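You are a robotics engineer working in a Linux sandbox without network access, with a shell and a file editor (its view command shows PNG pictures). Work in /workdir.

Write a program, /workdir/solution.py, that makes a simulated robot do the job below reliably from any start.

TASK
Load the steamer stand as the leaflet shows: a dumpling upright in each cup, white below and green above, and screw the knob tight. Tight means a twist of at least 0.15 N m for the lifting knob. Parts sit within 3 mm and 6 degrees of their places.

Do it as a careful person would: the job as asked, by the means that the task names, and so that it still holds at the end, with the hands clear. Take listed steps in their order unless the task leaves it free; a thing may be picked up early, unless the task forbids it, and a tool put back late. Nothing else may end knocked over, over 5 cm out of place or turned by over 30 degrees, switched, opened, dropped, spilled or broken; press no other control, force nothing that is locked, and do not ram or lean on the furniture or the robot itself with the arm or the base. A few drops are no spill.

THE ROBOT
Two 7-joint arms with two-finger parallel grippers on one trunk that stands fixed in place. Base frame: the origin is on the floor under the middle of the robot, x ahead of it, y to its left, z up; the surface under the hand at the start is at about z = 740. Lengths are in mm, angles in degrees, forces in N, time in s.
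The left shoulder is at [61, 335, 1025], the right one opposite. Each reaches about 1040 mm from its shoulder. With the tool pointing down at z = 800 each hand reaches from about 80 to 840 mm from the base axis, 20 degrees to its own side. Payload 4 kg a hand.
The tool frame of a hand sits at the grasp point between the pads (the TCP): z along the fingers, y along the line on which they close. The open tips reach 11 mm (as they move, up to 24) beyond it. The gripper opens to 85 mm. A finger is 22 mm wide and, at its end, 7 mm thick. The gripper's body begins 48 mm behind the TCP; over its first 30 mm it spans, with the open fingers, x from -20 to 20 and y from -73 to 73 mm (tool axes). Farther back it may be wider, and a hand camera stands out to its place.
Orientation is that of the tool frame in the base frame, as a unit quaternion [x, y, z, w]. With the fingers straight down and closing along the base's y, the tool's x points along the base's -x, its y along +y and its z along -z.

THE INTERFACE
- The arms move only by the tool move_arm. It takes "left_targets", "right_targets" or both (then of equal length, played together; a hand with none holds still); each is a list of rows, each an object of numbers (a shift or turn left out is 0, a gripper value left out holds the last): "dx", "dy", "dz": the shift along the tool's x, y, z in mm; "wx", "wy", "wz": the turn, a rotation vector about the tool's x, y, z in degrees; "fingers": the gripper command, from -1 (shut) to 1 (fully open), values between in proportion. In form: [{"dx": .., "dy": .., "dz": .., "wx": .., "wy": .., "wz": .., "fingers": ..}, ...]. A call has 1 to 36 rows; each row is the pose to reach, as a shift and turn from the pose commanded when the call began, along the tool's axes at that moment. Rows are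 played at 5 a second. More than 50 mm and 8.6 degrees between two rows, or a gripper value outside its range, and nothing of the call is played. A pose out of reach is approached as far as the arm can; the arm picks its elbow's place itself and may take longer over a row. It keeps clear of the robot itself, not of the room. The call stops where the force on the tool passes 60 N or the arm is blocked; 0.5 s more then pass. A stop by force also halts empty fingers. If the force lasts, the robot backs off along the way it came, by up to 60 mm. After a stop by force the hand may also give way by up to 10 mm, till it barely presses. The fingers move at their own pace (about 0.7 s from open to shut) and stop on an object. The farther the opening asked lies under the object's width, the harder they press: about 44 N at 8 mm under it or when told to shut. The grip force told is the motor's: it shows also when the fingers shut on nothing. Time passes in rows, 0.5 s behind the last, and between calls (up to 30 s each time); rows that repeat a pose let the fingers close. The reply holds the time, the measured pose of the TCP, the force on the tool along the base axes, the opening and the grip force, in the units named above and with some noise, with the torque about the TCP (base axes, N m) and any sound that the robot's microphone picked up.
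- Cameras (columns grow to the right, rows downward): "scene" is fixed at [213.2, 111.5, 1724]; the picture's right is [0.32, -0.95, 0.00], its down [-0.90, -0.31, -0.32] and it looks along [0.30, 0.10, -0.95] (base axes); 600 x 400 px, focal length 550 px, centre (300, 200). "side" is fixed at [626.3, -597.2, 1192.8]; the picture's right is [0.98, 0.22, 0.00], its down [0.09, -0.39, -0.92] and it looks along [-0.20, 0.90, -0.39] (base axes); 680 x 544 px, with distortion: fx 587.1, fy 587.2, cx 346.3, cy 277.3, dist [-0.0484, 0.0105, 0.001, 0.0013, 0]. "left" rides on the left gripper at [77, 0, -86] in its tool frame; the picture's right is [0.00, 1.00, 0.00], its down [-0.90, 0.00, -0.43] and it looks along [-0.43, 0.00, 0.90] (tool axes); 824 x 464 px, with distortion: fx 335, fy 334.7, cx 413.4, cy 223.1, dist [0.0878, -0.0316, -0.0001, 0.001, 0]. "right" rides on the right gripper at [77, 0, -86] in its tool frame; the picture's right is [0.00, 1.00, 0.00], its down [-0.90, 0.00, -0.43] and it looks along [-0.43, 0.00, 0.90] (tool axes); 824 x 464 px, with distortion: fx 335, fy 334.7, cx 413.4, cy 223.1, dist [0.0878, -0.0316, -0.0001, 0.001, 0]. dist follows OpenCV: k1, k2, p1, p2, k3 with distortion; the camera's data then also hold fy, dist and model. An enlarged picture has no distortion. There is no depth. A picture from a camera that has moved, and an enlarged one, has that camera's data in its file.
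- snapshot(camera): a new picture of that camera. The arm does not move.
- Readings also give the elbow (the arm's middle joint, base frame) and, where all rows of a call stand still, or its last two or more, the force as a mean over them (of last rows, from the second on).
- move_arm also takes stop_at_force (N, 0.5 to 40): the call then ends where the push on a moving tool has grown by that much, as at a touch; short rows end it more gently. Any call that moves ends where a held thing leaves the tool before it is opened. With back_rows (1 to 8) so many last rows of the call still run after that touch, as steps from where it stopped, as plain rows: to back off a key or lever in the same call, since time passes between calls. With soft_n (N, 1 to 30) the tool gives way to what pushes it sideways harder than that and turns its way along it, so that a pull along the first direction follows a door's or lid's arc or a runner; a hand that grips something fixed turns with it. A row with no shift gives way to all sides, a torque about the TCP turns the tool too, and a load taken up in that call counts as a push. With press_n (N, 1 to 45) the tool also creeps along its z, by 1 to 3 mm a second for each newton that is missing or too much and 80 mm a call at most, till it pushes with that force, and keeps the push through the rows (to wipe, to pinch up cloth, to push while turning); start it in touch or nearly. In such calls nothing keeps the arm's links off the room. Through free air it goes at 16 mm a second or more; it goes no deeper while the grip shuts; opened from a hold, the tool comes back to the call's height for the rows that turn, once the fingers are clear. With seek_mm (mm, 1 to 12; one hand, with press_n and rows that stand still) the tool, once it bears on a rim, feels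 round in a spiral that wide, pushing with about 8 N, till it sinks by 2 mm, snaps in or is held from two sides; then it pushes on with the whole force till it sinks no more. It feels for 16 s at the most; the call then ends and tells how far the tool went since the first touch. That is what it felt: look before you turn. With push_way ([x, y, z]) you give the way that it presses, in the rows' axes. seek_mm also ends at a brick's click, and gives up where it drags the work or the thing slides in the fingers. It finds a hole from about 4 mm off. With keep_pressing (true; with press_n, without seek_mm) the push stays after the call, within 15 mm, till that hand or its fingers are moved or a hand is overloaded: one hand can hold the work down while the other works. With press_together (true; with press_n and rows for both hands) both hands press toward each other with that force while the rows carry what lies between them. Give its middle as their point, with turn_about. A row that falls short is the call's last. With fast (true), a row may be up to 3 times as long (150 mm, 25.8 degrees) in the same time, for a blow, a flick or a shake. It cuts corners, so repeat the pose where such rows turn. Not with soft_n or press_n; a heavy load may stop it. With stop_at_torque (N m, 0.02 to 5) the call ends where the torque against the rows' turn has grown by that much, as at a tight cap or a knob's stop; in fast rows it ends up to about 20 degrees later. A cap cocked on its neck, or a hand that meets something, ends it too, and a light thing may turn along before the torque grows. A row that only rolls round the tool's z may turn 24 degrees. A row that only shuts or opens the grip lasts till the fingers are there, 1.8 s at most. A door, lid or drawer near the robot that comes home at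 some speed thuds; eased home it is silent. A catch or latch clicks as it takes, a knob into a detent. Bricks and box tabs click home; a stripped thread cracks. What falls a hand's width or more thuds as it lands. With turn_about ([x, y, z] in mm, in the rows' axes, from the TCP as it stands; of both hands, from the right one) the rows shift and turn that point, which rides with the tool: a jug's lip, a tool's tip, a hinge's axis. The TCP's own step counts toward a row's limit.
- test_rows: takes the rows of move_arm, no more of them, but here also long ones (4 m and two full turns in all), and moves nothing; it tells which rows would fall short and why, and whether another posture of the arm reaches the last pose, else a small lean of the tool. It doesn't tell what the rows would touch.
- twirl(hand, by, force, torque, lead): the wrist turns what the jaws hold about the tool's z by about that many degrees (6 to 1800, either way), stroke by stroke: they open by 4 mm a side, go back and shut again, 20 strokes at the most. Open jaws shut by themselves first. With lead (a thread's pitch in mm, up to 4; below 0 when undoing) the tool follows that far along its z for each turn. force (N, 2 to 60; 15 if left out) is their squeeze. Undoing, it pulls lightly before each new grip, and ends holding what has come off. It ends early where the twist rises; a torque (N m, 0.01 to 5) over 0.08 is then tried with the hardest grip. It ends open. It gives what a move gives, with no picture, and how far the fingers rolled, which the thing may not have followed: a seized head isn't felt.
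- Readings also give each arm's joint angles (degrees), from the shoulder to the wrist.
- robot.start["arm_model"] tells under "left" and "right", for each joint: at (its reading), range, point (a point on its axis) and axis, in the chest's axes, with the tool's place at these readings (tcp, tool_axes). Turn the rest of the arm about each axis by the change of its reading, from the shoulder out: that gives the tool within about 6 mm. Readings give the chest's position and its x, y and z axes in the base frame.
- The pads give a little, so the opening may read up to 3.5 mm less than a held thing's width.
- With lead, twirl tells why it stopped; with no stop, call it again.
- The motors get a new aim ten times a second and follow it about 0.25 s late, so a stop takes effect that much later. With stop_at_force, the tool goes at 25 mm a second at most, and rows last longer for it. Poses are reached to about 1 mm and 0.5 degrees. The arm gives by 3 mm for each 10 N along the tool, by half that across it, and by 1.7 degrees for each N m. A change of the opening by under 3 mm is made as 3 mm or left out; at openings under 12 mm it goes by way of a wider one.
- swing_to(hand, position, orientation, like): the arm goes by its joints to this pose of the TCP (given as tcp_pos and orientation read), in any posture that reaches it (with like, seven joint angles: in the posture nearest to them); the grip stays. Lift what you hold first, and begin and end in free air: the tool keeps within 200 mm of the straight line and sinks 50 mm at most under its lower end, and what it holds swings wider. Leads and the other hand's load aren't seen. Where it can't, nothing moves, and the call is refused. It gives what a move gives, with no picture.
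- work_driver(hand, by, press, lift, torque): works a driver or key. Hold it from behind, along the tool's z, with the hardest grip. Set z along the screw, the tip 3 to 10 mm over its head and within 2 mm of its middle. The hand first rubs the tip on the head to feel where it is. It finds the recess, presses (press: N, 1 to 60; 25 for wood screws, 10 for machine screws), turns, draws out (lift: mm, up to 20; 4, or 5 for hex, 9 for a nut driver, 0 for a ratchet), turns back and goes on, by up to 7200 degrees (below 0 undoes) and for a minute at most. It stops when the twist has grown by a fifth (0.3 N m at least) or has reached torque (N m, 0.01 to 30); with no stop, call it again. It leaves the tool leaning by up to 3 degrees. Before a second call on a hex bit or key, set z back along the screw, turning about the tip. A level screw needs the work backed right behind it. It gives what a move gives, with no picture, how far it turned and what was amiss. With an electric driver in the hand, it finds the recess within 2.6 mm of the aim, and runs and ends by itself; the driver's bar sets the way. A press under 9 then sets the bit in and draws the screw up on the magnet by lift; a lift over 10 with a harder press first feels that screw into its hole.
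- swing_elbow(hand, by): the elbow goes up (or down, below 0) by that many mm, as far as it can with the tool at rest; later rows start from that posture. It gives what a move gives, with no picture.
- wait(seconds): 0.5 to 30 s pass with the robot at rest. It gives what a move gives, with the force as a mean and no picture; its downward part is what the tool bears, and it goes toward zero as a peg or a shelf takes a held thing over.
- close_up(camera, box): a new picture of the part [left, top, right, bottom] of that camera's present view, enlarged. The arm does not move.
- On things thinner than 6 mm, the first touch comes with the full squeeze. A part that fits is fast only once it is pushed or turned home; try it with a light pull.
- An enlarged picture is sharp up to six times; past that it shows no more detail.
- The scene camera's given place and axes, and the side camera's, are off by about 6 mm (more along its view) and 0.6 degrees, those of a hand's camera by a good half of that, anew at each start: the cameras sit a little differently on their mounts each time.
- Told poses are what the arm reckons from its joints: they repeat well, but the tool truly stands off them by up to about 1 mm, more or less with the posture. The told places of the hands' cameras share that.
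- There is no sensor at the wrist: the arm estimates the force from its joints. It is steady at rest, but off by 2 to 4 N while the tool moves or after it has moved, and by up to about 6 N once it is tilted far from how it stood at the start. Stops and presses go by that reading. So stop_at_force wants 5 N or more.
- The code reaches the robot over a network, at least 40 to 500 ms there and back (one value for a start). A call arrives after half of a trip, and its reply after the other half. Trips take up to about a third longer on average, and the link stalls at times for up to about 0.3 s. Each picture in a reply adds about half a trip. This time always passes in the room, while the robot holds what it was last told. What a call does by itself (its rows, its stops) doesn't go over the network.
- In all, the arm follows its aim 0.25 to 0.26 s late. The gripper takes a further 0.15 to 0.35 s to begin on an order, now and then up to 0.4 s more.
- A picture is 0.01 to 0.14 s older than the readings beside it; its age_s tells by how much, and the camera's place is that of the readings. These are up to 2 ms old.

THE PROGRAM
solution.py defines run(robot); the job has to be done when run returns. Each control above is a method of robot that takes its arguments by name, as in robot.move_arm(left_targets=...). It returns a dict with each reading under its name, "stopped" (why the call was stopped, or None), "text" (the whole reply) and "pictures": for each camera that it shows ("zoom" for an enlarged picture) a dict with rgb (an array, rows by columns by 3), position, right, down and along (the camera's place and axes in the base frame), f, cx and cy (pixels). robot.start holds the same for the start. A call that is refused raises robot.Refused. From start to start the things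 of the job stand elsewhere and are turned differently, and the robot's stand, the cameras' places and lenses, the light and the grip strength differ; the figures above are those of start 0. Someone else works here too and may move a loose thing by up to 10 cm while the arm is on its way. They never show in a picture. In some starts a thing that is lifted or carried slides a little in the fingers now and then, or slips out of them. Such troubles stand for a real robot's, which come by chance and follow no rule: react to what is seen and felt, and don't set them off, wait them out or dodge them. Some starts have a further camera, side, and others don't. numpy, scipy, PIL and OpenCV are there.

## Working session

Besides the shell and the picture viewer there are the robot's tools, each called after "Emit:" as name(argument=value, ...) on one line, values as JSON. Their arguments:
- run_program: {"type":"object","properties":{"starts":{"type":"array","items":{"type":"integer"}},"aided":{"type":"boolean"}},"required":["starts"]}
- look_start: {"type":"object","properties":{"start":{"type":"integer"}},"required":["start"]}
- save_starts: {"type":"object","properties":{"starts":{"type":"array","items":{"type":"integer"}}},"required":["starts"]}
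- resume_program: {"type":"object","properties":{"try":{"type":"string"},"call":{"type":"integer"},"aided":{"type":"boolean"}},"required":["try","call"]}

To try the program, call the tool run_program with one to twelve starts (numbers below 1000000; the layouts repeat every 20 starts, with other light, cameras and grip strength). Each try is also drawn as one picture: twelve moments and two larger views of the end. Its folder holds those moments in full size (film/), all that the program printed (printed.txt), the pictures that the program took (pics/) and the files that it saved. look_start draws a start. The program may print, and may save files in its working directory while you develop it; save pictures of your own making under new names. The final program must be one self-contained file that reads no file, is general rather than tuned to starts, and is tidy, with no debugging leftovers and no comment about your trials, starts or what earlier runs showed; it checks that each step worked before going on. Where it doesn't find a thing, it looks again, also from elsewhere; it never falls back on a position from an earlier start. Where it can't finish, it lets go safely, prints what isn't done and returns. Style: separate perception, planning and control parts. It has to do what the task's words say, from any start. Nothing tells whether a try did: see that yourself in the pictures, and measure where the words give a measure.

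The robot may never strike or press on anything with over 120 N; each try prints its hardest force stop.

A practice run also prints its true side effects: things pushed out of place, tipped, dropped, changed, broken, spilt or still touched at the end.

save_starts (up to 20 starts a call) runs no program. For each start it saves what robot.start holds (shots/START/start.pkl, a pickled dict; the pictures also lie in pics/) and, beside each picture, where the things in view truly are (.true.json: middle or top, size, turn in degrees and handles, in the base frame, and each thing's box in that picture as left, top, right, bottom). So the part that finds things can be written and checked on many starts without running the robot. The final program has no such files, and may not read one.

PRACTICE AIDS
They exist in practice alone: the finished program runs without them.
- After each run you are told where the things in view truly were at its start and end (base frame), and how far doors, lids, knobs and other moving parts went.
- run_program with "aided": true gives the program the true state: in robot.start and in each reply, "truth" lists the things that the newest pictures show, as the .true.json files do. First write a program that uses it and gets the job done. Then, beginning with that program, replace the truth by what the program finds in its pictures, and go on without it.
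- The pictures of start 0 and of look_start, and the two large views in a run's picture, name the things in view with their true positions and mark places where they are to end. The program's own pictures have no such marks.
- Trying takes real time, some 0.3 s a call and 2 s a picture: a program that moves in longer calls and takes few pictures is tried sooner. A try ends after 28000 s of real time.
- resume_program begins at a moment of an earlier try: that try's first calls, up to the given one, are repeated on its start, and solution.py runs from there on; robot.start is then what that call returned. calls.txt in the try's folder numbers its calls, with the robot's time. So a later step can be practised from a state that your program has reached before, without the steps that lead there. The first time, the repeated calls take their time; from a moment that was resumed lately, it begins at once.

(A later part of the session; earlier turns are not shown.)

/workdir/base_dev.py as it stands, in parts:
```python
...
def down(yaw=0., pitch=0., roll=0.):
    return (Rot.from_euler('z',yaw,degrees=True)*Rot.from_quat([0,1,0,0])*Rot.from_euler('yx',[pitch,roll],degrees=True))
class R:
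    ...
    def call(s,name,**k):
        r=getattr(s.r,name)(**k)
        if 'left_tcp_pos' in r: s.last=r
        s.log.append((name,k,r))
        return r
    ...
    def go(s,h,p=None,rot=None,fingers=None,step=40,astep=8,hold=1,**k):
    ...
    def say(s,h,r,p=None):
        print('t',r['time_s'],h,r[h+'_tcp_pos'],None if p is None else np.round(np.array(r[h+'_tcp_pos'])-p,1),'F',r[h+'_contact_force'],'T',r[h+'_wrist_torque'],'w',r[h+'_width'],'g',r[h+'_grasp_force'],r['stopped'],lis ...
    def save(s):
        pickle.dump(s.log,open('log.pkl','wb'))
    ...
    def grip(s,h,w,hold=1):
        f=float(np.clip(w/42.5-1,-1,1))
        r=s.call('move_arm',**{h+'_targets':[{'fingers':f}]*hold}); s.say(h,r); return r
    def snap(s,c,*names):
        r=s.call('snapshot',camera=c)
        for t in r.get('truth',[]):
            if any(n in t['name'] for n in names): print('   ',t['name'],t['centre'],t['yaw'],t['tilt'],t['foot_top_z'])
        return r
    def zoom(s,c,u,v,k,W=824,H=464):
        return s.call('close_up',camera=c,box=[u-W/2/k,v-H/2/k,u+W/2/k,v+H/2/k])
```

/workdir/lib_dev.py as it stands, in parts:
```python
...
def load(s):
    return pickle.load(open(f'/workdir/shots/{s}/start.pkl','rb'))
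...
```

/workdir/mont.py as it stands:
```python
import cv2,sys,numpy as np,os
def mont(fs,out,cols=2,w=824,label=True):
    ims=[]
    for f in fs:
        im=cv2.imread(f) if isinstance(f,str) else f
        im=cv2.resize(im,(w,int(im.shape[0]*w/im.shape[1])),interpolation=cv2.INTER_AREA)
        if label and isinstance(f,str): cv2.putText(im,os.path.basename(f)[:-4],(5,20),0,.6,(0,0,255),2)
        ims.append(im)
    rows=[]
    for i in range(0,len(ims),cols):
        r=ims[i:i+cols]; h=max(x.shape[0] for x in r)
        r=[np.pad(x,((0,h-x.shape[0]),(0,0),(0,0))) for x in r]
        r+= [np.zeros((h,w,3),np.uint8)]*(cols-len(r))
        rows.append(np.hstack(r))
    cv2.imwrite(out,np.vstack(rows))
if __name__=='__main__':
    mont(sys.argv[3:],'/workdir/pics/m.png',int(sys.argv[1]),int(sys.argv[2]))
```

Emit:
run_program(starts=[0], aided=true)

```text
start 0: the program ran to its end; ended at 105 s after 72 calls; force stops 0; side effects: st plate low is still touched; picture: runs/004_start0/film.png
truly, at the start (base frame, mm): steamer stand middle [522.0, 164.0, 793.0], turned -86.0 degrees; short sleeve middle [408.0, 216.0, 758.0], turned -101.0 degrees; steamer plate middle [427.0, 378.0, 751.0], turned -93.0 degrees; white potato dumpling middle [581.0, 454.0, 763.0], turned -92.0 degrees; white potato dumpling middle [580.0, 398.0, 763.0], turned -55.0 degrees; white potato dumpling middle [578.0, 342.0, 763.0], turned -18.0 degrees; white potato dumpling middle [576.0, 286.0, 763.0], turned 19.0 degrees; long sleeve middle [396.0, 159.0, 765.0], turned -101.0 degrees; steamer plate middle [425.0, -53.0, 751.0], turned -93.0 degrees; green potato dumpling middle [584.0, 59.0, 763.0], turned -90.0 degrees; green potato dumpling middle [584.0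, 3.0, 763.0], turned -53.0 degrees; green potato dumpling middle [584.0, -53.0, 763.0], turned -16.0 degrees; green potato dumpling middle [584.0, -109.0, 763.0], turned 21.0 degrees; lifting knob middle [385.0, 102.0, 773.0], turned -101.0 degrees; white dumpling board middle [579.0, 370.0, 744.0], turned -92.0 degrees; peg board middle [396.0, 159.0, 750.0], turned -101.0 degrees
truly, at the end (base frame, mm): steamer stand middle [522.0, 164.0, 793.0], turned -86.0 degrees; short sleeve middle [522.0, 165.0, 762.0], turned -100.0 degrees; steamer plate middle [522.0, 167.0, 866.0], turned -91.0 degrees; white potato dumpling middle [581.0, 454.0, 763.0], turned -92.0 degrees; white potato dumpling middle [580.0, 398.0, 763.0], turned -55.0 degrees; white potato dumpling middle [578.0, 342.0, 763.0], turned -18.0 degrees; white potato dumpling middle [576.0, 286.0, 763.0], turned 19.0 degrees; long sleeve middle [396.0, 159.0, 765.0], turned -101.0 degrees; steamer plate middle [425.0, -53.0, 751.0], turned -93.0 degrees; green potato dumpling middle [584.0, 59.0, 763.0], turned -90.0 degrees; green potato dumpling middle [584.0, 3.0, 763.0], turned -53.0 degrees; green potato dumpling middle [584.0, -53.0, 763.0], turned -16.0 degrees; green potato dumpling middle [584.0, -109.0, 763.0], turned 21.0 degrees; lifting knob middle [385.0, 102.0, 773.0], turned -101.0 degrees; peg board middle [396.0, 159.0, 750.0], turned -101.0 degrees; three well tin middle [410.0, -265.0, 764.0], turned -90.0 degrees
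0.19] w 19.3 g 44.0 None []
    steamer stand [522.0, 164.0, 793.0] -86.0 0 [740.0, 846.0]
    short sleeve [522.0, 165.0, 781.0] -101.0 0 [770.0, 791.0]
t 79.1 right [522.6, 164.4, 802.6] None F [-1.0, 0.9, 0.2] T [-0.11, -0.12, 0.19] w 32.4 g 0.1 None []
t 80.8 right [521.8, 164.9, 900.7] [-0.2  0.9  0.7] F [-1.5, -1.0, 0.2] T [0.13, -0.13, 0.24] w 32.4 g 0.0 None []
    steamer stand [522.0, 164.0, 793.0] -86.0 0 [740.0, 846.0]
    short sleeve [522.0, 165.0, 762.0] -100.0 0 [752.0, 773.0]
    steamer stand leaflet [739.0, 164.0, 873.0] -88.0 0 [740.0, 1005.0]
t 84.0 right [380.5, -150.6, 1000.0] [ 0.5 -0.6  0. ] F [0.5, 1.0, 0.3] T [-0.14, 0.19, 0.1] w 32.4 g 0.1 None []
t 85.7 left [420.2, 400.0, 999.8] None F [-0.5, -1.2, 2.1] T [0.21, -0.14, -0.07] w 20.3 g 0.0 None []
t 88.5 left [343.2, 378.1, 850.5] [-0.8  0.1  0.5] F [0.7, -2.4, 0.4] T [0.29, 0.02, 0.05] w 20.3 g 0.1 None []
t 89.8 left [344.1, 377.9, 799.8] [ 0.1 -0.1 -0.2] F [0.8, -0.4, -0.2] T [0.22, 0.12, 0.11] w 20.3 g 0.1 None []
    steamer plate [427.0, 378.0, 751.0] -93.0 0 [740.0, 761.0]
    steamer plate [425.0, -53.0, 751.0] -93.0 0 [740.0, 761.0]
t 91.3 left [344.6, 378.7, 776.6] [ 0.6  0.7 -0.4] F [0.9, -1.2, 2.7] T [0.23, 0.15, 0.12] w 20.3 g 0.0 None []
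t 92.2 left [343.8, 378.1, 776.8] [-0.2  0.1 -0.2] F [0.9, 1.1, 0.6] T [-0.13, 0.18, -0.05] w 20.3 g 0.1 None []
    steamer plate [427.0, 378.0, 751.0] -93.0 0 [740.0, 761.0]
    steamer plate [425.0, -53.0, 751.0] -93.0 0 [740.0, 761.0]
t 94.2 left [344.1, 377.3, 776.9] None F [0.6, 0.7, 1.6] T [-0.21, 0.07, -0.13] w 3.2 g 39.5 None []
    steamer plate [427.0, 379.0, 751.0] -91.0 0 [740.0, 761.0]
    steamer plate [425.0, -53.0, 751.0] -93.0 0 [740.0, 761.0]
t 96.5 left [344.6, 378.3, 799.8] [ 0.6  0.3 -0.2] F [-0.5, -1.1, -0.2] T [0.23, 0.04, -0.08] w 3.2 g 39.8 None []
    steamer plate [427.0, 381.0, 771.0] -91.0 2 [758.0, 784.0]
    steamer plate [425.0, -53.0, 751.0] -93.0 0 [740.0, 761.0]
t 99.2 left [342.7, 378.6, 895.7] [-1.3  0.6  0.7] F [-1.3, 1.5, 0.0] T [-0.06, -0.05, 0.03] w 3.2 g 39.1 None []
    steamer plate [426.0, 381.0, 867.0] -91.0 2 [854.0, 881.0]
    steamer plate [425.0, -53.0, 751.0] -93.0 0 [740.0, 761.0]
t 103.7 left [439.1, 163.7, 894.6] [ 0.1 -0.3 -0.4] F [-0.6, 0.5, 0.1] T [-0.04, 0.06, 0.07] w 3.2 g 39.2 None []
    steamer stand [522.0, 164.0, 793.0] -86.0 0 [740.0, 846.0]
    steamer plate [522.0, 167.0, 866.0] -91.0 2 [852.0, 880.0]
    steamer plate [425.0, -53.0, 751.0] -93.0 0 [740.0, 761.0]
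```

```bash
cd /workdir/runs/004_start0; head -60 printed.txt | cut -c1-150 | awk 'NR>2' | grep -v "772\.\|780\.\|771\.\|779\." ; ls pics/*.png | tr '\n' ' '
```

```text
t 4.8 right [329.9, 80.3, 799.7] None F [-0.1, -1.7, 0.0] T [0.22, 0.03, 0.17] w 85.1 g 0.0 None []
t 12.3 right [330.1, 40.0, 750.4] [0.1 0.  5.4] F [-0.9, 0.3, 1.3] T [0.06, -0.05, 0.24] w 85.1 g 0.3 stopped in row 27 (right hand): the force on the
t 13.5 right [330.1, 40.1, 750.4] None F [-0.8, 0.5, 0.8] T [0.03, -0.04, 0.25] w 85.1 g 0.2 None []
t 21.2 right [330.1, 40.3, 760.5] [ 0.1  0.3 15.5] F [-1.5, 1.2, -0.1] T [-0.15, -0.18, 0.12] w 50.4 g 0.1 stopped in row 17 (right hand): the force o
t 22.5 right [330.1, 40.3, 760.5] None F [-1.6, 1.2, -0.3] T [-0.16, -0.19, 0.13] w 50.4 g 0.2 None []
t 29.5 right [330.5, 39.9, 762.2] [ 0.5 -0.1 17.2] F [0.5, -0.2, 1.5] T [-0.01, 0.15, 0.13] w 40.0 g 0.1 stopped in row 14 (right hand): the force on 
t 30.7 right [330.6, 40.1, 762.2] None F [0.5, 0.1, 1.2] T [-0.01, 0.15, 0.14] w 40.3 g 0.1 None []
t 37.4 right [329.9, 39.7, 763.7] [-0.1 -0.3 18.7] F [-0.3, 3.0, 3.3] T [-0.55, 0.15, 0.33] w 20.3 g 0.0 stopped in row 11 (right hand): the force on 
t 38.6 right [330.0, 39.8, 763.7] None F [-0.2, 3.0, 3.1] T [-0.55, 0.14, 0.34] w 20.3 g 0.0 None []
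t 45.8 right [329.9, 40.2, 763.5] [-0.1  0.2 18.5] F [0.7, -0.1, 1.2] T [0.09, 0.18, 0.24] w 0.0 g 32.8 stopped in row 14 (right hand): the force on t
t 47.0 right [330.0, 40.3, 763.5] None F [0.8, 0.1, 0.6] T [0.09, 0.18, 0.24] w 0.0 g 33.2 None []
t 49.7 right [330.2, 40.7, 880.2] [0.2 0.7 0.2] F [-0.4, -0.2, -1.5] T [0.02, -0.03, 0.13] w 0.0 g 32.5 None []
t 51.2 right [329.9, 40.4, 880.2] None F [-0.3, -0.3, -1.6] T [0.03, -0.04, 0.13] w 32.0 g 0.1 None []
t 53.2 right [408.4, 216.0, 879.5] [ 0.4  0.  -0.5] F [-0.4, 1.7, 1.6] T [-0.27, 0.0, 0.18] w 32.0 g 0.0 None []
t 54.5 right [407.5, 216.2, 809.8] [-0.5  0.2 -0.2] F [-0.8, 0.8, 1.5] T [-0.11, 0.0, 0.12] w 32.0 g 0.1 None []
t 55.5 right [407.5, 216.2, 809.9] [-0.5  0.2 -0.1] F [-0.7, 0.8, 1.6] T [-0.11, 0.02, 0.12] w 32.0 g 0.1 None []
t 56.5 right [408.4, 216.4, 809.8] [ 0.4  0.4 -0.2] F [-0.7, 0.8, 1.0] T [-0.17, -0.01, 0.07] w 32.0 g 0.0 None []
    short sleeve [408.0, 216.0, 758.0] -101.0 0 [748.0, 769.0]
t 64.2 right [407.8, 216.2, 820.4] [-0.2  0.2  0.4] F [0.5, 1.7, -1.5] T [-0.31, 0.12, -0.07] w 19.3 g 44.7 None []
t 65.6 right [408.2, 215.7, 889.6] [ 0.2 -0.3 -0.4] F [0.1, 0.8, -0.6] T [-0.2, 0.08, 0.05] w 19.3 g 43.9 None []
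t 67.3 right [521.9, 163.4, 885.4] [-0.1 -0.6 -0.6] F [-0.3, 1.7, -0.7] T [-0.3, 0.11, 0.09] w 19.3 g 44.0 None []
t 68.3 right [521.4, 164.6, 885.2] [-0.6  0.6 -0.8] F [-0.4, 0.9, -1.5] T [-0.17, -0.04, 0.17] w 19.3 g 44.0 None []
t 69.2 right [522.1, 163.3, 887.2] [ 0.1 -0.7  1.2] F [-0.7, 1.6, -2.3] T [-0.42, -0.02, 0.03] w 19.3 g 44.2 None []
    steamer stand [522.0, 164.0, 793.0] -86.0 0 [740.0, 846.0]
    short sleeve [521.0, 164.0, 865.0] -101.0 0 [854.0, 876.0]
    steamer stand leaflet [739.0, 164.0, 873.0] -88.0 0 [740.0, 1005.0]
t 77.0 right [522.6, 164.4, 802.6] [ 0.6  0.4 -0.4] F [-1.0, 0.9, -0.3] T [-0.12, -0.12, 0.19] w 19.3 g 44.0 None []
    steamer stand [522.0, 164.0, 793.0] -86.0 0 [740.0, 846.0]
    short sleeve [522.0, 165.0, 781.0] -101.0 0 [770.0, 791.0]
t 79.1 right [522.6, 164.4, 802.6] None F [-1.0, 0.9, 0.2] T [-0.11, -0.12, 0.19] w 32.4 g 0.1 None []
t 80.8 right [521.8, 164.9, 900.7] [-0.2  0.9  0.7] F [-1.5, -1.0, 0.2] T [0.13, -0.13, 0.24] w 32.4 g 0.0 None []
    steamer stand [522.0, 164.0, 793.0] -86.0 0 [740.0, 846.0]
    short sleeve [522.0, 165.0, 762.0] -100.0 0 [752.0, 773.0]
    steamer stand leaflet [739.0, 164.0, 873.0] -88.0 0 [740.0, 1005.0]
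t 84.0 right [380.5, -150.6, 1000.0] [ 0.5 -0.6  0. ] F [0.5, 1.0, 0.3] T [-0.14, 0.19, 0.1] w 32.4 g 0.1 None []
t 85.7 left [420.2, 400.0, 999.8] None F [-0.5, -1.2, 2.1] T [0.21, -0.14, -0.07] w 20.3 g 0.0 None []
t 88.5 left [343.2, 378.1, 850.5] [-0.8  0.1  0.5] F [0.7, -2.4, 0.4] T [0.29, 0.02, 0.05] w 20.3 g 0.1 None []
t 89.8 left [344.1, 377.9, 799.8] [ 0.1 -0.1 -0.2] F [0.8, -0.4, -0.2] T [0.22, 0.12, 0.11] w 20.3 g 0.1 None []
    steamer plate [427.0, 378.0, 751.0] -93.0 0 [740.0, 761.0]
    steamer plate [425.0, -53.0, 751.0] -93.0 0 [740.0, 761.0]
pics/000_left.png pics/000_right.png pics/000_scene.png pics/000_side.png pics/042_right.png pics/043_zoom.png pics/047_zoom.png pics/050_zoom.png pics/057_right.png pics/058_zoom.png pics/059_zoom.png pics/062_side.png pics/063_zoom.png pics/066_right.png pics/073_left.png pics/076_left.png pics/078_left.png pics/081_left.png pics/083_left.png pics/086_left.png pics/087_zoom.png 
```

```bash
cd /workdir/runs/004_start0/pics; python3 /workdir/mont.py 2 700 043_zoom.png 050_zoom.png 058_zoom.png 059_zoom.png 078_left.png 086_left.png 063_zoom.png 087_zoom.png
```

```text
(no output)
```

View /workdir/pics/m.png

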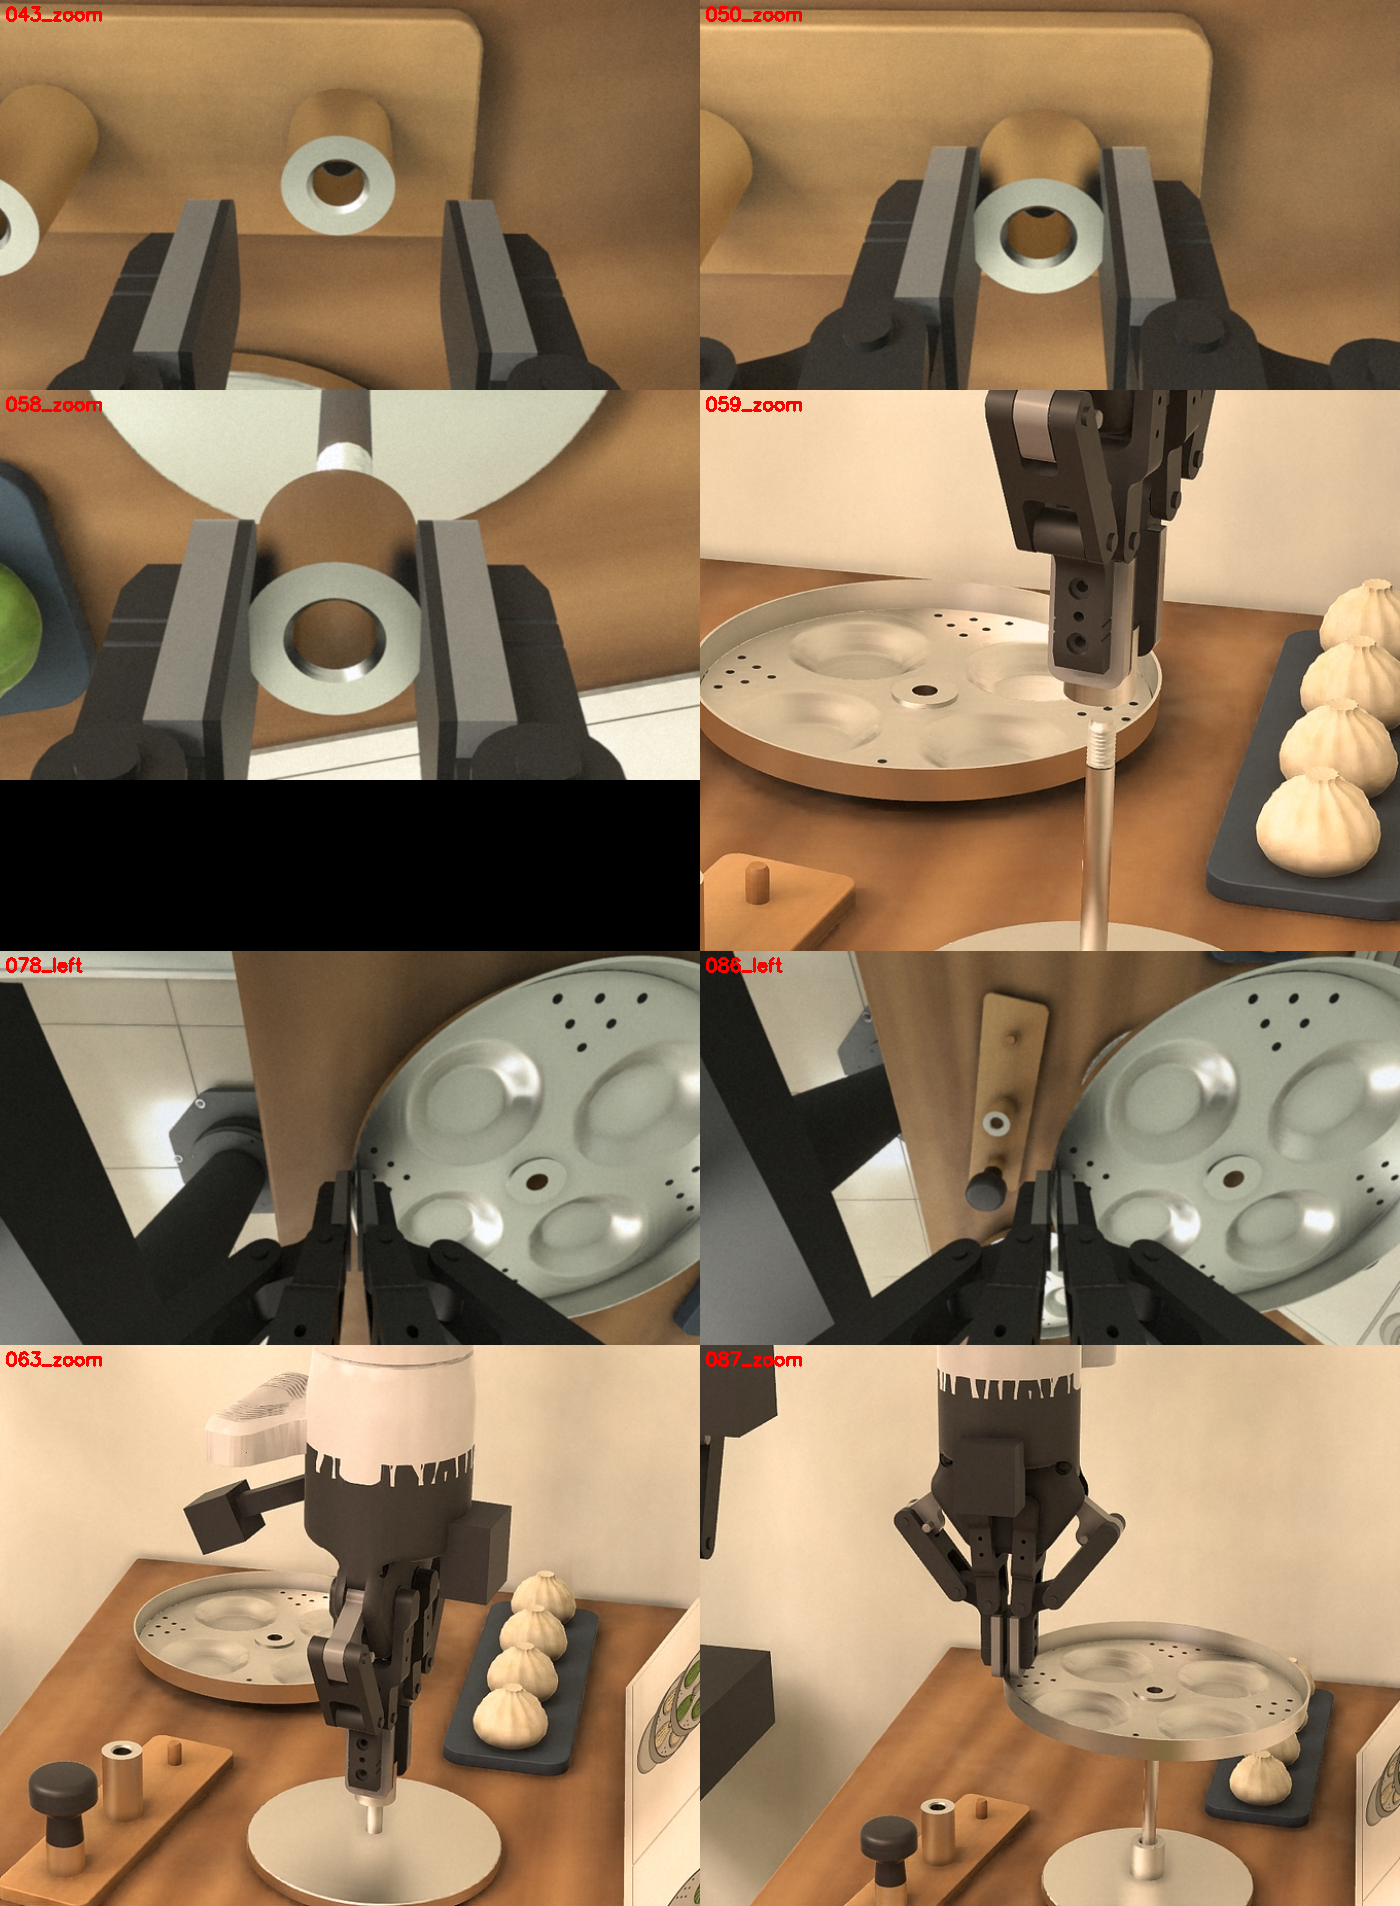

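```bash
cd /workdir; tail -5 runs/004_start0/calls.txt; cat base_dev.py > solution.py; cat >> solution.py <<'E'
def run(robot):
    a=R(robot)
    rot=down(-90,0,0)
    a.go('left',[439,161.5,885],rot)
    a.snap('left','plate','stand')
    a.go('left',[439,161.5,795],rot,step=3,stop_at_force=6,hold=0)
    r=a.call('wait',seconds=.5); a.say('left',r)
    a.snap('left','plate','stand')
    a.zoom('side',370,310,3,680,544)
    a.grip('left',16)
    a.snap('left','plate','stand')
    a.go('left',[439,161.5,900],rot)
    a.go('left',[500,164,900],down(-45))
    a.snap('left','plate','stand')
    a.grip('left',55)
    a.go('left',[576,286,900],down(-60))
    a.go('left',[576,286,820],down(-60))
    a.zoom('left',413,250,2.5)
    a.go('left',[576,286,773],down(-60),step=15)
    a.zoom('left',413,270,2.5)
    for w in (45,41,38,35):
        a.grip('left',w,3)
        a.zoom('left',413,270,2.5)
    a.go('left',[576,286,790],down(-60),step=5)
    a.snap('left','white')
    a.go('left',[576,286,850],down(-60),step=15)
    a.snap('left','white')
    a.zoom('left',413,270,2.5)
    a.save()
E
```

```text
68 99.2 s move_arm
69 99.4 s snapshot
70 103.7 s move_arm
71 104.0 s snapshot
72 104.3 s close_up
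```

Emit:
resume_program(try="runs/004_start0", call=70, aided=true)

```text
start 0: the program ran to its end; ended at 140 s after 30 calls; force stops 0; side effects: st white is still touched; picture: runs/005_start0/film.png
truly, at the start (base frame, mm): steamer stand middle [522.0, 164.0, 793.0], turned -86.0 degrees; short sleeve middle [408.0, 216.0, 758.0], turned -101.0 degrees; steamer plate middle [427.0, 378.0, 751.0], turned -93.0 degrees; white potato dumpling middle [581.0, 454.0, 763.0], turned -92.0 degrees; white potato dumpling middle [580.0, 398.0, 763.0], turned -55.0 degrees; white potato dumpling middle [578.0, 342.0, 763.0], turned -18.0 degrees; white potato dumpling middle [576.0, 286.0, 763.0], turned 19.0 degrees; long sleeve middle [396.0, 159.0, 765.0], turned -101.0 degrees; steamer plate middle [425.0, -53.0, 751.0], turned -93.0 degrees; green potato dumpling middle [584.0, 59.0, 763.0], turned -90.0 degrees; green potato dumpling middle [584.0, 3.0, 763.0], turned -53.0 degrees; green potato dumpling middle [584.0, -53.0, 763.0], turned -16.0 degrees; green potato dumpling middle [584.0, -109.0, 763.0], turned 21.0 degrees; lifting knob middle [385.0, 102.0, 773.0], turned -101.0 degrees; white dumpling board middle [579.0, 370.0, 744.0], turned -92.0 degrees; peg board middle [396.0, 159.0, 750.0], turned -101.0 degrees
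truly, at the end (base frame, mm): steamer stand middle [522.0, 164.0, 793.0], turned -86.0 degrees; short sleeve middle [522.0, 165.0, 762.0], turned -100.0 degrees; steamer plate middle [523.0, 164.0, 783.0], turned -90.0 degrees; white potato dumpling middle [581.0, 454.0, 763.0], turned -92.0 degrees; white potato dumpling middle [580.0, 398.0, 763.0], turned -55.0 degrees; white potato dumpling middle [578.0, 342.0, 763.0], turned -18.0 degrees; white potato dumpling middle [576.0, 286.0, 840.0], turned 19.0 degrees; long sleeve middle [396.0, 159.0, 765.0], turned -101.0 degrees; steamer plate middle [425.0, -53.0, 751.0], turned -93.0 degrees; green potato dumpling middle [584.0, 59.0, 763.0], turned -90.0 degrees; green potato dumpling middle [584.0, 3.0, 763.0], turned -53.0 degrees; green potato dumpling middle [584.0, -53.0, 763.0], turned -16.0 degrees; green potato dumpling middle [584.0, -109.0, 763.0], turned 21.0 degrees; lifting knob middle [385.0, 102.0, 773.0], turned -101.0 degrees; white dumpling board middle [579.0, 370.0, 744.0], turned -92.0 degrees; steamer stand leaflet middle [739.0, 164.0, 873.0], turned -88.0 degrees
 [-0.04, -0.34, 0.05] w 16.0 g 0.1 None []
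    steamer stand [522.0, 164.0, 793.0] -86.0 0 [740.0, 846.0]
    steamer plate [523.0, 164.0, 784.0] -90.0 1 [771.0, 796.0]
    steamer plate [425.0, -53.0, 751.0] -93.0 0 [740.0, 761.0]
t 117.1 left [439.0, 161.5, 900.0] [0. 0. 0.] F [0.2, -1.0, 1.3] T [0.22, -0.03, -0.06] w 16.0 g 0.0 None []
t 119.2 left [500.0, 163.7, 899.4] [ 0.  -0.3 -0.6] F [-1.8, 0.2, 0.7] T [0.0, -0.25, -0.02] w 16.0 g 0.1 None []
    steamer stand [522.0, 164.0, 793.0] -86.0 0 [740.0, 846.0]
    steamer plate [523.0, 164.0, 783.0] -90.0 0 [773.0, 794.0]
    steamer plate [425.0, -53.0, 751.0] -93.0 0 [740.0, 761.0]
    steamer stand leaflet [739.0, 164.0, 873.0] -88.0 0 [740.0, 1005.0]
t 121.3 left [500.0, 163.8, 899.2] None F [-1.8, 0.1, 0.7] T [0.01, -0.25, -0.01] w 54.7 g 0.2 None []
t 123.2 left [576.5, 286.2, 900.2] [0.5 0.2 0.2] F [0.2, -2.4, 0.6] T [0.49, -0.07, -0.08] w 54.7 g 0.0 None []
t 124.8 left [575.4, 286.4, 820.0] [-0.6  0.4  0. ] F [1.1, -1.9, 1.4] T [0.38, 0.04, 0.08] w 54.7 g 0.1 None []
t 126.9 left [576.4, 286.5, 772.6] [ 0.4  0.5 -0.4] F [-0.3, -0.8, 1.3] T [0.18, -0.04, 0.04] w 54.7 g 0.1 None []
t 129.0 left [576.4, 286.3, 772.9] None F [-0.3, -0.8, 1.3] T [0.18, -0.06, 0.03] w 44.8 g 0.0 None []
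t 130.7 left [576.4, 286.3, 772.9] None F [-0.3, -0.8, 1.4] T [0.18, -0.06, 0.03] w 40.9 g 0.0 None []
t 132.4 left [576.4, 286.3, 772.9] None F [-0.4, -0.9, 1.3] T [0.19, -0.05, 0.04] w 38.0 g 0.2 None []
t 134.5 left [576.5, 286.0, 773.1] None F [-0.5, -0.8, 2.1] T [0.18, -0.07, 0.03] w 35.6 g 1.3 None []
t 136.6 left [575.7, 285.4, 789.6] [-0.3 -0.6 -0.4] F [0.8, -0.2, 0.0] T [0.09, 0.03, 0.08] w 35.6 g 1.5 None []
    white potato dumpling [581.0, 454.0, 763.0] -92.0 0 [748.0, 778.0]
    white potato dumpling [580.0, 398.0, 763.0] -55.0 0 [748.0, 778.0]
    white potato dumpling [578.0, 342.0, 763.0] -18.0 0 [748.0, 778.0]
    white potato dumpling [576.0, 286.0, 779.0] 19.0 0 [764.0, 794.0]
    white dumpling board [579.0, 370.0, 744.0] -92.0 0 [740.0, 748.0]
t 138.9 left [576.6, 286.1, 850.4] [0.6 0.1 0.4] F [0.7, -0.3, 0.6] T [0.1, 0.12, -0.09] w 35.6 g 1.6 None []
    white potato dumpling [581.0, 454.0, 763.0] -92.0 0 [748.0, 778.0]
    white potato dumpling [580.0, 398.0, 763.0] -55.0 0 [748.0, 778.0]
    white potato dumpling [578.0, 342.0, 763.0] -18.0 0 [748.0, 778.0]
    white potato dumpling [576.0, 286.0, 840.0] 19.0 0 [825.0, 855.0]
    white dumpling board [579.0, 370.0, 744.0] -92.0 0 [740.0, 748.0]
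```

```bash
cd /workdir/runs/005_start0; head -12 printed.txt | cut -c1-250; ls pics/*.png | tr '\n' ' '; cd pics;  python3 /workdir/mont.py 2 640 $(ls *zoom.png | tail -8 | sed -n '1p;2p;3p;6p;7p;8p')
```

```text
t 104.9 left [438.8, 162.0, 884.9] [-0.2  0.5 -0.1] F [0.7, 0.2, 1.0] T [-0.01, 0.28, -0.01] w 3.2 g 39.5 None []
    steamer stand [522.0, 164.0, 793.0] -86.0 0 [740.0, 846.0]
    steamer plate [522.0, 164.0, 857.0] -91.0 2 [843.0, 870.0]
    steamer plate [425.0, -53.0, 751.0] -93.0 0 [740.0, 761.0]
t 111.8 left [439.2, 161.0, 806.7] [ 0.2 -0.5 11.7] F [-1.8, -0.2, 2.4] T [0.13, -0.38, 0.03] w 3.2 g 39.6 stopped in row 29 (left hand): the force on the tool changed by as much as was asked; the commanded pose now lies on the row's line, as far alo
t 113.1 left [439.0, 161.0, 806.7] None F [-1.7, -0.1, 2.1] T [0.12, -0.39, 0.03] w 3.2 g 39.3 None []
    steamer stand [522.0, 164.0, 793.0] -86.0 0 [740.0, 846.0]
    steamer plate [522.0, 164.0, 784.0] -90.0 2 [770.0, 798.0]
    steamer plate [425.0, -53.0, 751.0] -93.0 0 [740.0, 761.0]
t 115.1 left [439.0, 161.0, 805.8] None F [-1.9, 0.0, 0.8] T [-0.04, -0.34, 0.05] w 16.0 g 0.1 None []
    steamer stand [522.0, 164.0, 793.0] -86.0 0 [740.0, 846.0]
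    steamer plate [523.0, 164.0, 784.0] -90.0 1 [771.0, 796.0]
pics/088_left.png pics/092_left.png pics/093_zoom.png pics/095_left.png pics/099_left.png pics/103_zoom.png pics/106_zoom.png pics/108_zoom.png pics/110_zoom.png pics/112_zoom.png pics/115_zoom.png pics/117_left.png pics/119_left.png pics/120_zoom.png 
```

View /workdir/pics/m.png

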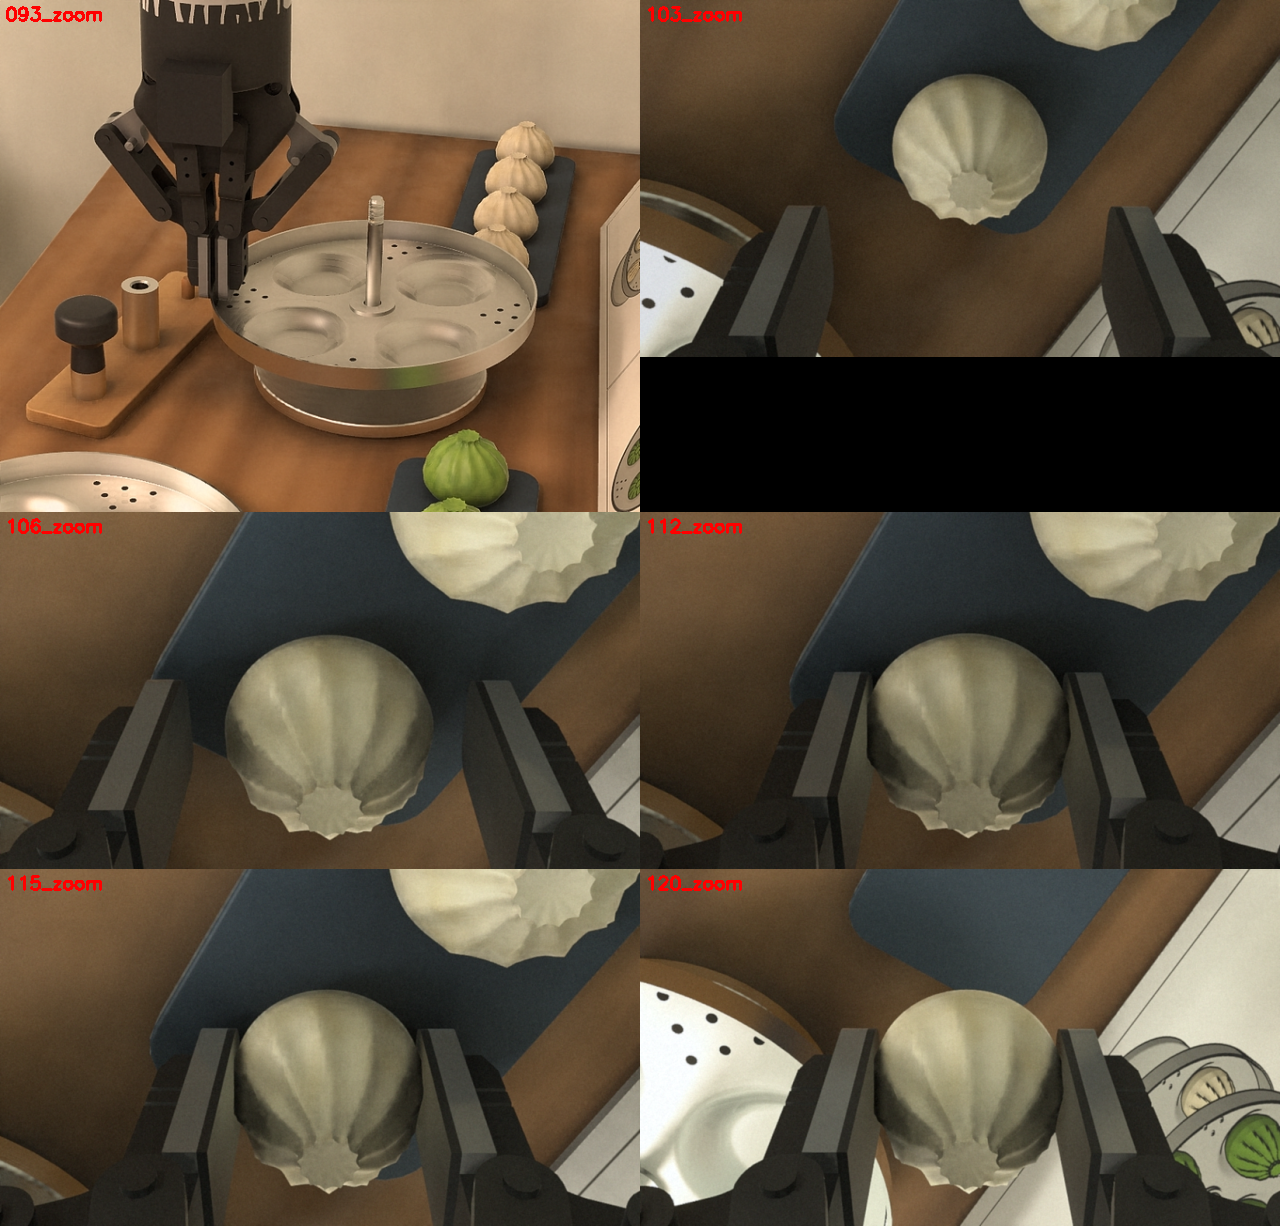

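```bash
cd /workdir; cat > cam_dev.py <<'E'
import numpy as np, cv2, pickle
class Cam:
    def __init__(s,p):
        s.rgb=p['rgb']; s.pos=np.array(p['position'],float)
        M=np.array([p['right'],p['down'],p['along']],float).T
        u,_,vt=np.linalg.svd(M); s.R=u@vt
        s.f=p['f']; s.fy=p.get('fy',p['f']); s.cx=p['cx']; s.cy=p['cy']; s.dist=np.array(p.get('dist',[0]*5),float)
    def project(s,P):
        c=(np.asarray(P,float)-s.pos)@s.R
        x=c[...,0]/c[...,2]; y=c[...,1]/c[...,2]
        k1,k2,p1,p2,k3=s.dist; r2=x*x+y*y; g=1+r2*(k1+r2*(k2+r2*k3))
        xd=x*g+2*p1*x*y+p2*(r2+2*x*x); yd=y*g+p1*(r2+2*y*y)+2*p2*x*y
        return np.stack([s.f*xd+s.cx,s.fy*yd+s.cy],-1)
    def ortho(s,c,z,half,res):
        g=np.arange(-half,half+1e-6,res)
        X,Y=np.meshgrid(c[0]+g,c[1]+g)
        uv=s.project(np.stack([X,Y,X*0+z],-1)).astype(np.float32)
        return cv2.remap(s.rgb,uv[...,0],uv[...,1],cv2.INTER_CUBIC)
def pics(run):
    L=pickle.load(open(f'/workdir/runs/{run}/log.pkl','rb'))
    return [(n,k,list(r['pictures'].values())[0],r) for n,k,r in L if r.get('pictures')]
E
python3 - <<'E'
from cam_dev import *
P=pics('003_start0')
c=Cam(P[0][2]); o=c.ortho((427,378),749,95,.2)
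for r in (20,30,40,50,60,70,80): cv2.circle(o,(475,475),r*5,(255,0,0),1)
cv2.imwrite('pics/m.png',o[:,:,::-1])
E
```

```text
(no output)
```

View /workdir/pics/m.png

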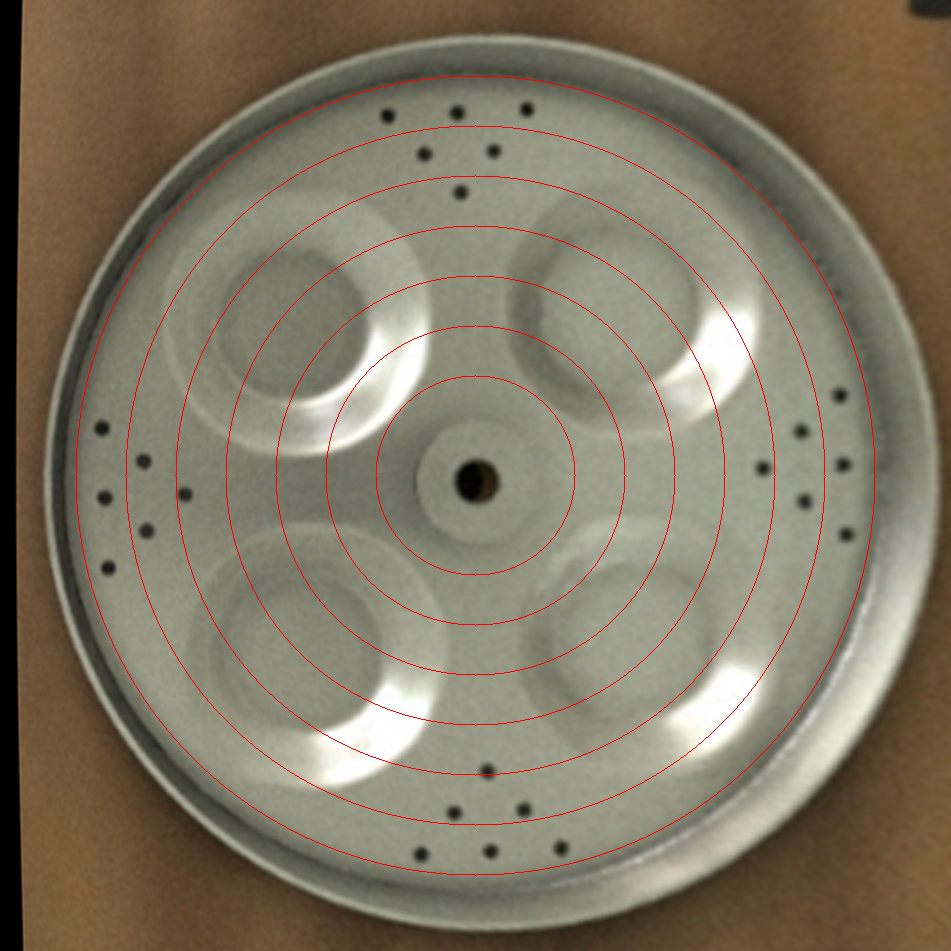

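```bash
cd /workdir; tail -2 runs/005_start0/calls.txt; cat base_dev.py > solution.py; cat >> solution.py <<'E'
def run(robot):
    a=R(robot)
    a.go('left',[576,286,773],down(-60),step=15)
    a.grip('left',52)
    a.go('left',[576,286,777],down(-60))
    a.grip('left',34,3)
    a.go('left',[576,286,880],down(-60),step=20)
    a.snap('left','white')
    a.go('left',[557,198,880],down(-135),step=20)
    a.go('left',[557,198,806],down(-135),step=15)
    a.snap('left','white','plate')
    a.grip('left',48)
    a.go('left',[557,198,890],down(-135),step=25)
    a.snap('left','white','plate')
    a.go('left',[578,342,890],down(-60))
    a.go('left',[578,342,777],down(-60),step=25)
    for w in (33,30,):
        a.grip('left',w,3)
    a.grip('left',48)
    for w in (32,29,26):
        a.grip('left',w,3)
    a.grip('left',48)
    a.go('left',[578,342,890],down(-60))
    a.snap('left','white')
    a.go('left',[420,420,1000],down(-30))
    # long sleeve
    a.go('right',[396,159,880],down(-11))
    a.go('right',[396,159,795],down(-11),step=25)
    a.grip('right',0)
    a.go('right',[396,159,820],down(-11),step=10)
    a.go('right',[396,159,900],down(-11))
    a.go('right',[522,164,900],down(-11))
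    a.snap('right','long')
    a.go('right',[522,164,820],down(-11),step=3,stop_at_force=6,hold=0)
    a.grip('right',30)
    a.go('right',[522,164,900],down(-11))
    a.snap('right','long','stand')
    # upper plate
    a.grip('right',16)
    a.go('right',[425,-53-83,900],down(0))
    a.go('right',[425,-53-83,775.5],down(0),step=25)
    a.grip('right',0)
    a.go('right',[425,-53-83,890],down(0),step=15)
    a.go('right',[522,164-83,890],down(0),step=15)
    r=a.snap('right','plate')
    c=max((t['centre'] for t in r['truth'] if 'plate' in t['name']),key=lambda c:c[2])
    p=np.array([522,164-83,890.])+[522-c[0],164-c[1],0]
    a.go('right',p,down(0))
    a.go('right',p-[0,0,50],down(0),step=3,stop_at_force=6,hold=0)
    a.snap('right','plate','white')
    a.grip('right',16)
    a.go('right',p+[0,0,30],down(0))
    a.snap('right','plate','white')
    # knob
    a.grip('right',48)
    a.go('right',[385,102,920],down(-11))
    a.go('right',[385,102,830],down(-11))
    a.zoom('right',413,250,2.5)
    a.go('right',[385,102,805],down(-11),step=15)
    a.grip('right',0)
    a.zoom('right',413,270,2.5)
    a.go('right',[385,102,830],down(-11),step=10)
    a.go('right',[385,102,912],down(-11))
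    a.go('right',[522,164,912],down(-11))
    a.snap('right','knob')
    a.zoom('right',413,270,2.5)
    a.zoom('side',385,270,5,680,544)
    a.go('right',[522,164,885],down(-11),step=2,stop_at_force=6,hold=0)
    a.snap('right','knob')
    a.save()
E
```

```text
99 139.2 s snapshot
100 139.6 s close_up
```

Emit:
resume_program(try="runs/005_start0", call=98, aided=true)

```text
start 0: the program ran to its end; ended at 240 s after 63 calls; force stops 0; side effects: st white broken; st knob is still touched; picture: runs/006_start0/film.png
truly, at the start (base frame, mm): steamer stand middle [522.0, 164.0, 793.0], turned -86.0 degrees; short sleeve middle [408.0, 216.0, 758.0], turned -101.0 degrees; steamer plate middle [427.0, 378.0, 751.0], turned -93.0 degrees; white potato dumpling middle [581.0, 454.0, 763.0], turned -92.0 degrees; white potato dumpling middle [580.0, 398.0, 763.0], turned -55.0 degrees; white potato dumpling middle [578.0, 342.0, 763.0], turned -18.0 degrees; white potato dumpling middle [576.0, 286.0, 763.0], turned 19.0 degrees; long sleeve middle [396.0, 159.0, 765.0], turned -101.0 degrees; steamer plate middle [425.0, -53.0, 751.0], turned -93.0 degrees; green potato dumpling middle [584.0, 59.0, 763.0], turned -90.0 degrees; green potato dumpling middle [584.0, 3.0, 763.0], turned -53.0 degrees; green potato dumpling middle [584.0, -53.0, 763.0], turned -16.0 degrees; green potato dumpling middle [584.0, -109.0, 763.0], turned 21.0 degrees; lifting knob middle [385.0, 102.0, 773.0], turned -101.0 degrees; white dumpling board middle [579.0, 370.0, 744.0], turned -92.0 degrees; peg board middle [396.0, 159.0, 750.0], turned -101.0 degrees
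truly, at the end (base frame, mm): steamer stand middle [522.0, 164.0, 793.0], turned -86.0 degrees; short sleeve middle [522.0, 164.0, 762.0], turned -100.0 degrees; steamer plate middle [523.0, 164.0, 783.0], turned -90.0 degrees; white potato dumpling middle [581.0, 454.0, 763.0], turned -92.0 degrees; white potato dumpling middle [580.0, 398.0, 763.0], turned -55.0 degrees; white potato dumpling middle [578.0, 342.0, 763.0], turned -16.0 degrees; white potato dumpling middle [558.0, 198.0, 790.0], turned -60.0 degrees; long sleeve middle [522.0, 164.0, 802.0], turned -101.0 degrees; steamer plate middle [522.0, 165.0, 830.0], turned -92.0 degrees; green potato dumpling middle [584.0, 59.0, 763.0], turned -90.0 degrees; green potato dumpling middle [584.0, 3.0, 763.0], turned -53.0 degrees; green potato dumpling middle [584.0, -53.0, 763.0], turned -16.0 degrees; green potato dumpling middle [584.0, -109.0, 763.0], turned 21.0 degrees; lifting knob middle [522.0, 164.0, 864.0], turned -101.0 degrees; peg board middle [396.0, 159.0, 750.0], turned -101.0 degrees; steamer stand leaflet middle [739.0, 164.0, 873.0], turned -88.0 degrees
 stopped in row 15 (right hand): the force on the tool changed by as much as was asked; the commanded pose now lies on the row's line, as far along as the tool got []
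    steamer plate [523.0, 164.0, 783.0] -90.0 0 [773.0, 794.0]
    white potato dumpling [581.0, 454.0, 763.0] -92.0 0 [748.0, 778.0]
    white potato dumpling [580.0, 398.0, 763.0] -55.0 0 [748.0, 778.0]
    white potato dumpling [578.0, 342.0, 763.0] -16.0 0 [748.0, 778.0]
    white potato dumpling [558.0, 199.0, 790.0] -60.0 0 [775.0, 805.0]
    steamer plate [522.0, 165.0, 831.0] -93.0 1 [818.0, 844.0]
t 220.9 right [524.4, 81.8, 853.7] None F [0.6, 0.8, 0.4] T [-0.07, 0.21, 0.12] w 16.0 g 0.1 None []
t 222.3 right [523.6, 82.1, 920.3] [-0.4  0.1  0.3] F [-0.7, 0.5, 0.6] T [-0.12, -0.07, 0.12] w 16.0 g 0.0 None []
    steamer plate [523.0, 164.0, 783.0] -90.0 0 [773.0, 794.0]
    white potato dumpling [581.0, 454.0, 763.0] -92.0 0 [748.0, 778.0]
    white potato dumpling [580.0, 398.0, 763.0] -55.0 0 [748.0, 778.0]
    white potato dumpling [578.0, 342.0, 763.0] -16.0 0 [748.0, 778.0]
    white potato dumpling [558.0, 199.0, 790.0] -60.0 0 [775.0, 805.0]
    steamer plate [522.0, 165.0, 830.0] -92.0 0 [820.0, 841.0]
t 224.2 right [523.6, 82.0, 920.0] None F [-0.7, 0.0, 0.1] T [-0.03, -0.04, 0.04] w 48.1 g 0.1 None []
t 226.0 right [384.9, 102.8, 920.1] [-0.1  0.8  0.1] F [-1.1, 0.6, 0.3] T [-0.04, -0.07, 0.16] w 48.1 g 0.0 None []
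t 227.5 right [384.8, 102.0, 830.0] [-0.2  0.   0. ] F [0.6, -0.8, -0.7] T [0.13, 0.1, 0.23] w 48.1 g 0.0 None []
t 229.2 right [384.9, 101.7, 805.3] [-0.1 -0.3  0.3] F [0.0, 2.6, 0.0] T [-0.39, 0.12, 0.09] w 48.1 g 0.1 None []
t 230.6 right [384.4, 102.4, 805.7] None F [-0.3, 2.1, 1.5] T [-0.15, 0.1, 0.19] w 32.0 g 43.7 None []
t 232.5 right [385.3, 101.7, 829.4] [ 0.3 -0.3 -0.6] F [-0.2, 0.8, -0.2] T [-0.07, 0.09, 0.02] w 32.0 g 43.6 None []
t 234.0 right [385.2, 102.3, 912.5] [0.2 0.3 0.5] F [0.1, -0.2, -3.4] T [-0.01, 0.03, 0.1] w 32.0 g 43.5 None []
t 235.9 right [522.6, 163.8, 911.5] [ 0.6 -0.2 -0.5] F [-1.0, -0.4, -0.7] T [-0.04, -0.14, 0.02] w 32.0 g 44.5 None []
    lifting knob [523.0, 164.0, 879.0] -101.0 0 [854.0, 904.0]
t 239.7 right [521.3, 164.0, 897.3] [-0.7  0.  12.3] F [0.0, -0.5, 2.6] T [0.0, 0.13, 0.22] w 32.0 g 44.2 stopped in row 10 (right hand): the force on the tool changed by as much as was asked; the commanded pose now lies on the row's line, as far along as the tool got []
    lifting knob [522.0, 164.0, 864.0] -101.0 0 [839.0, 889.0]
```

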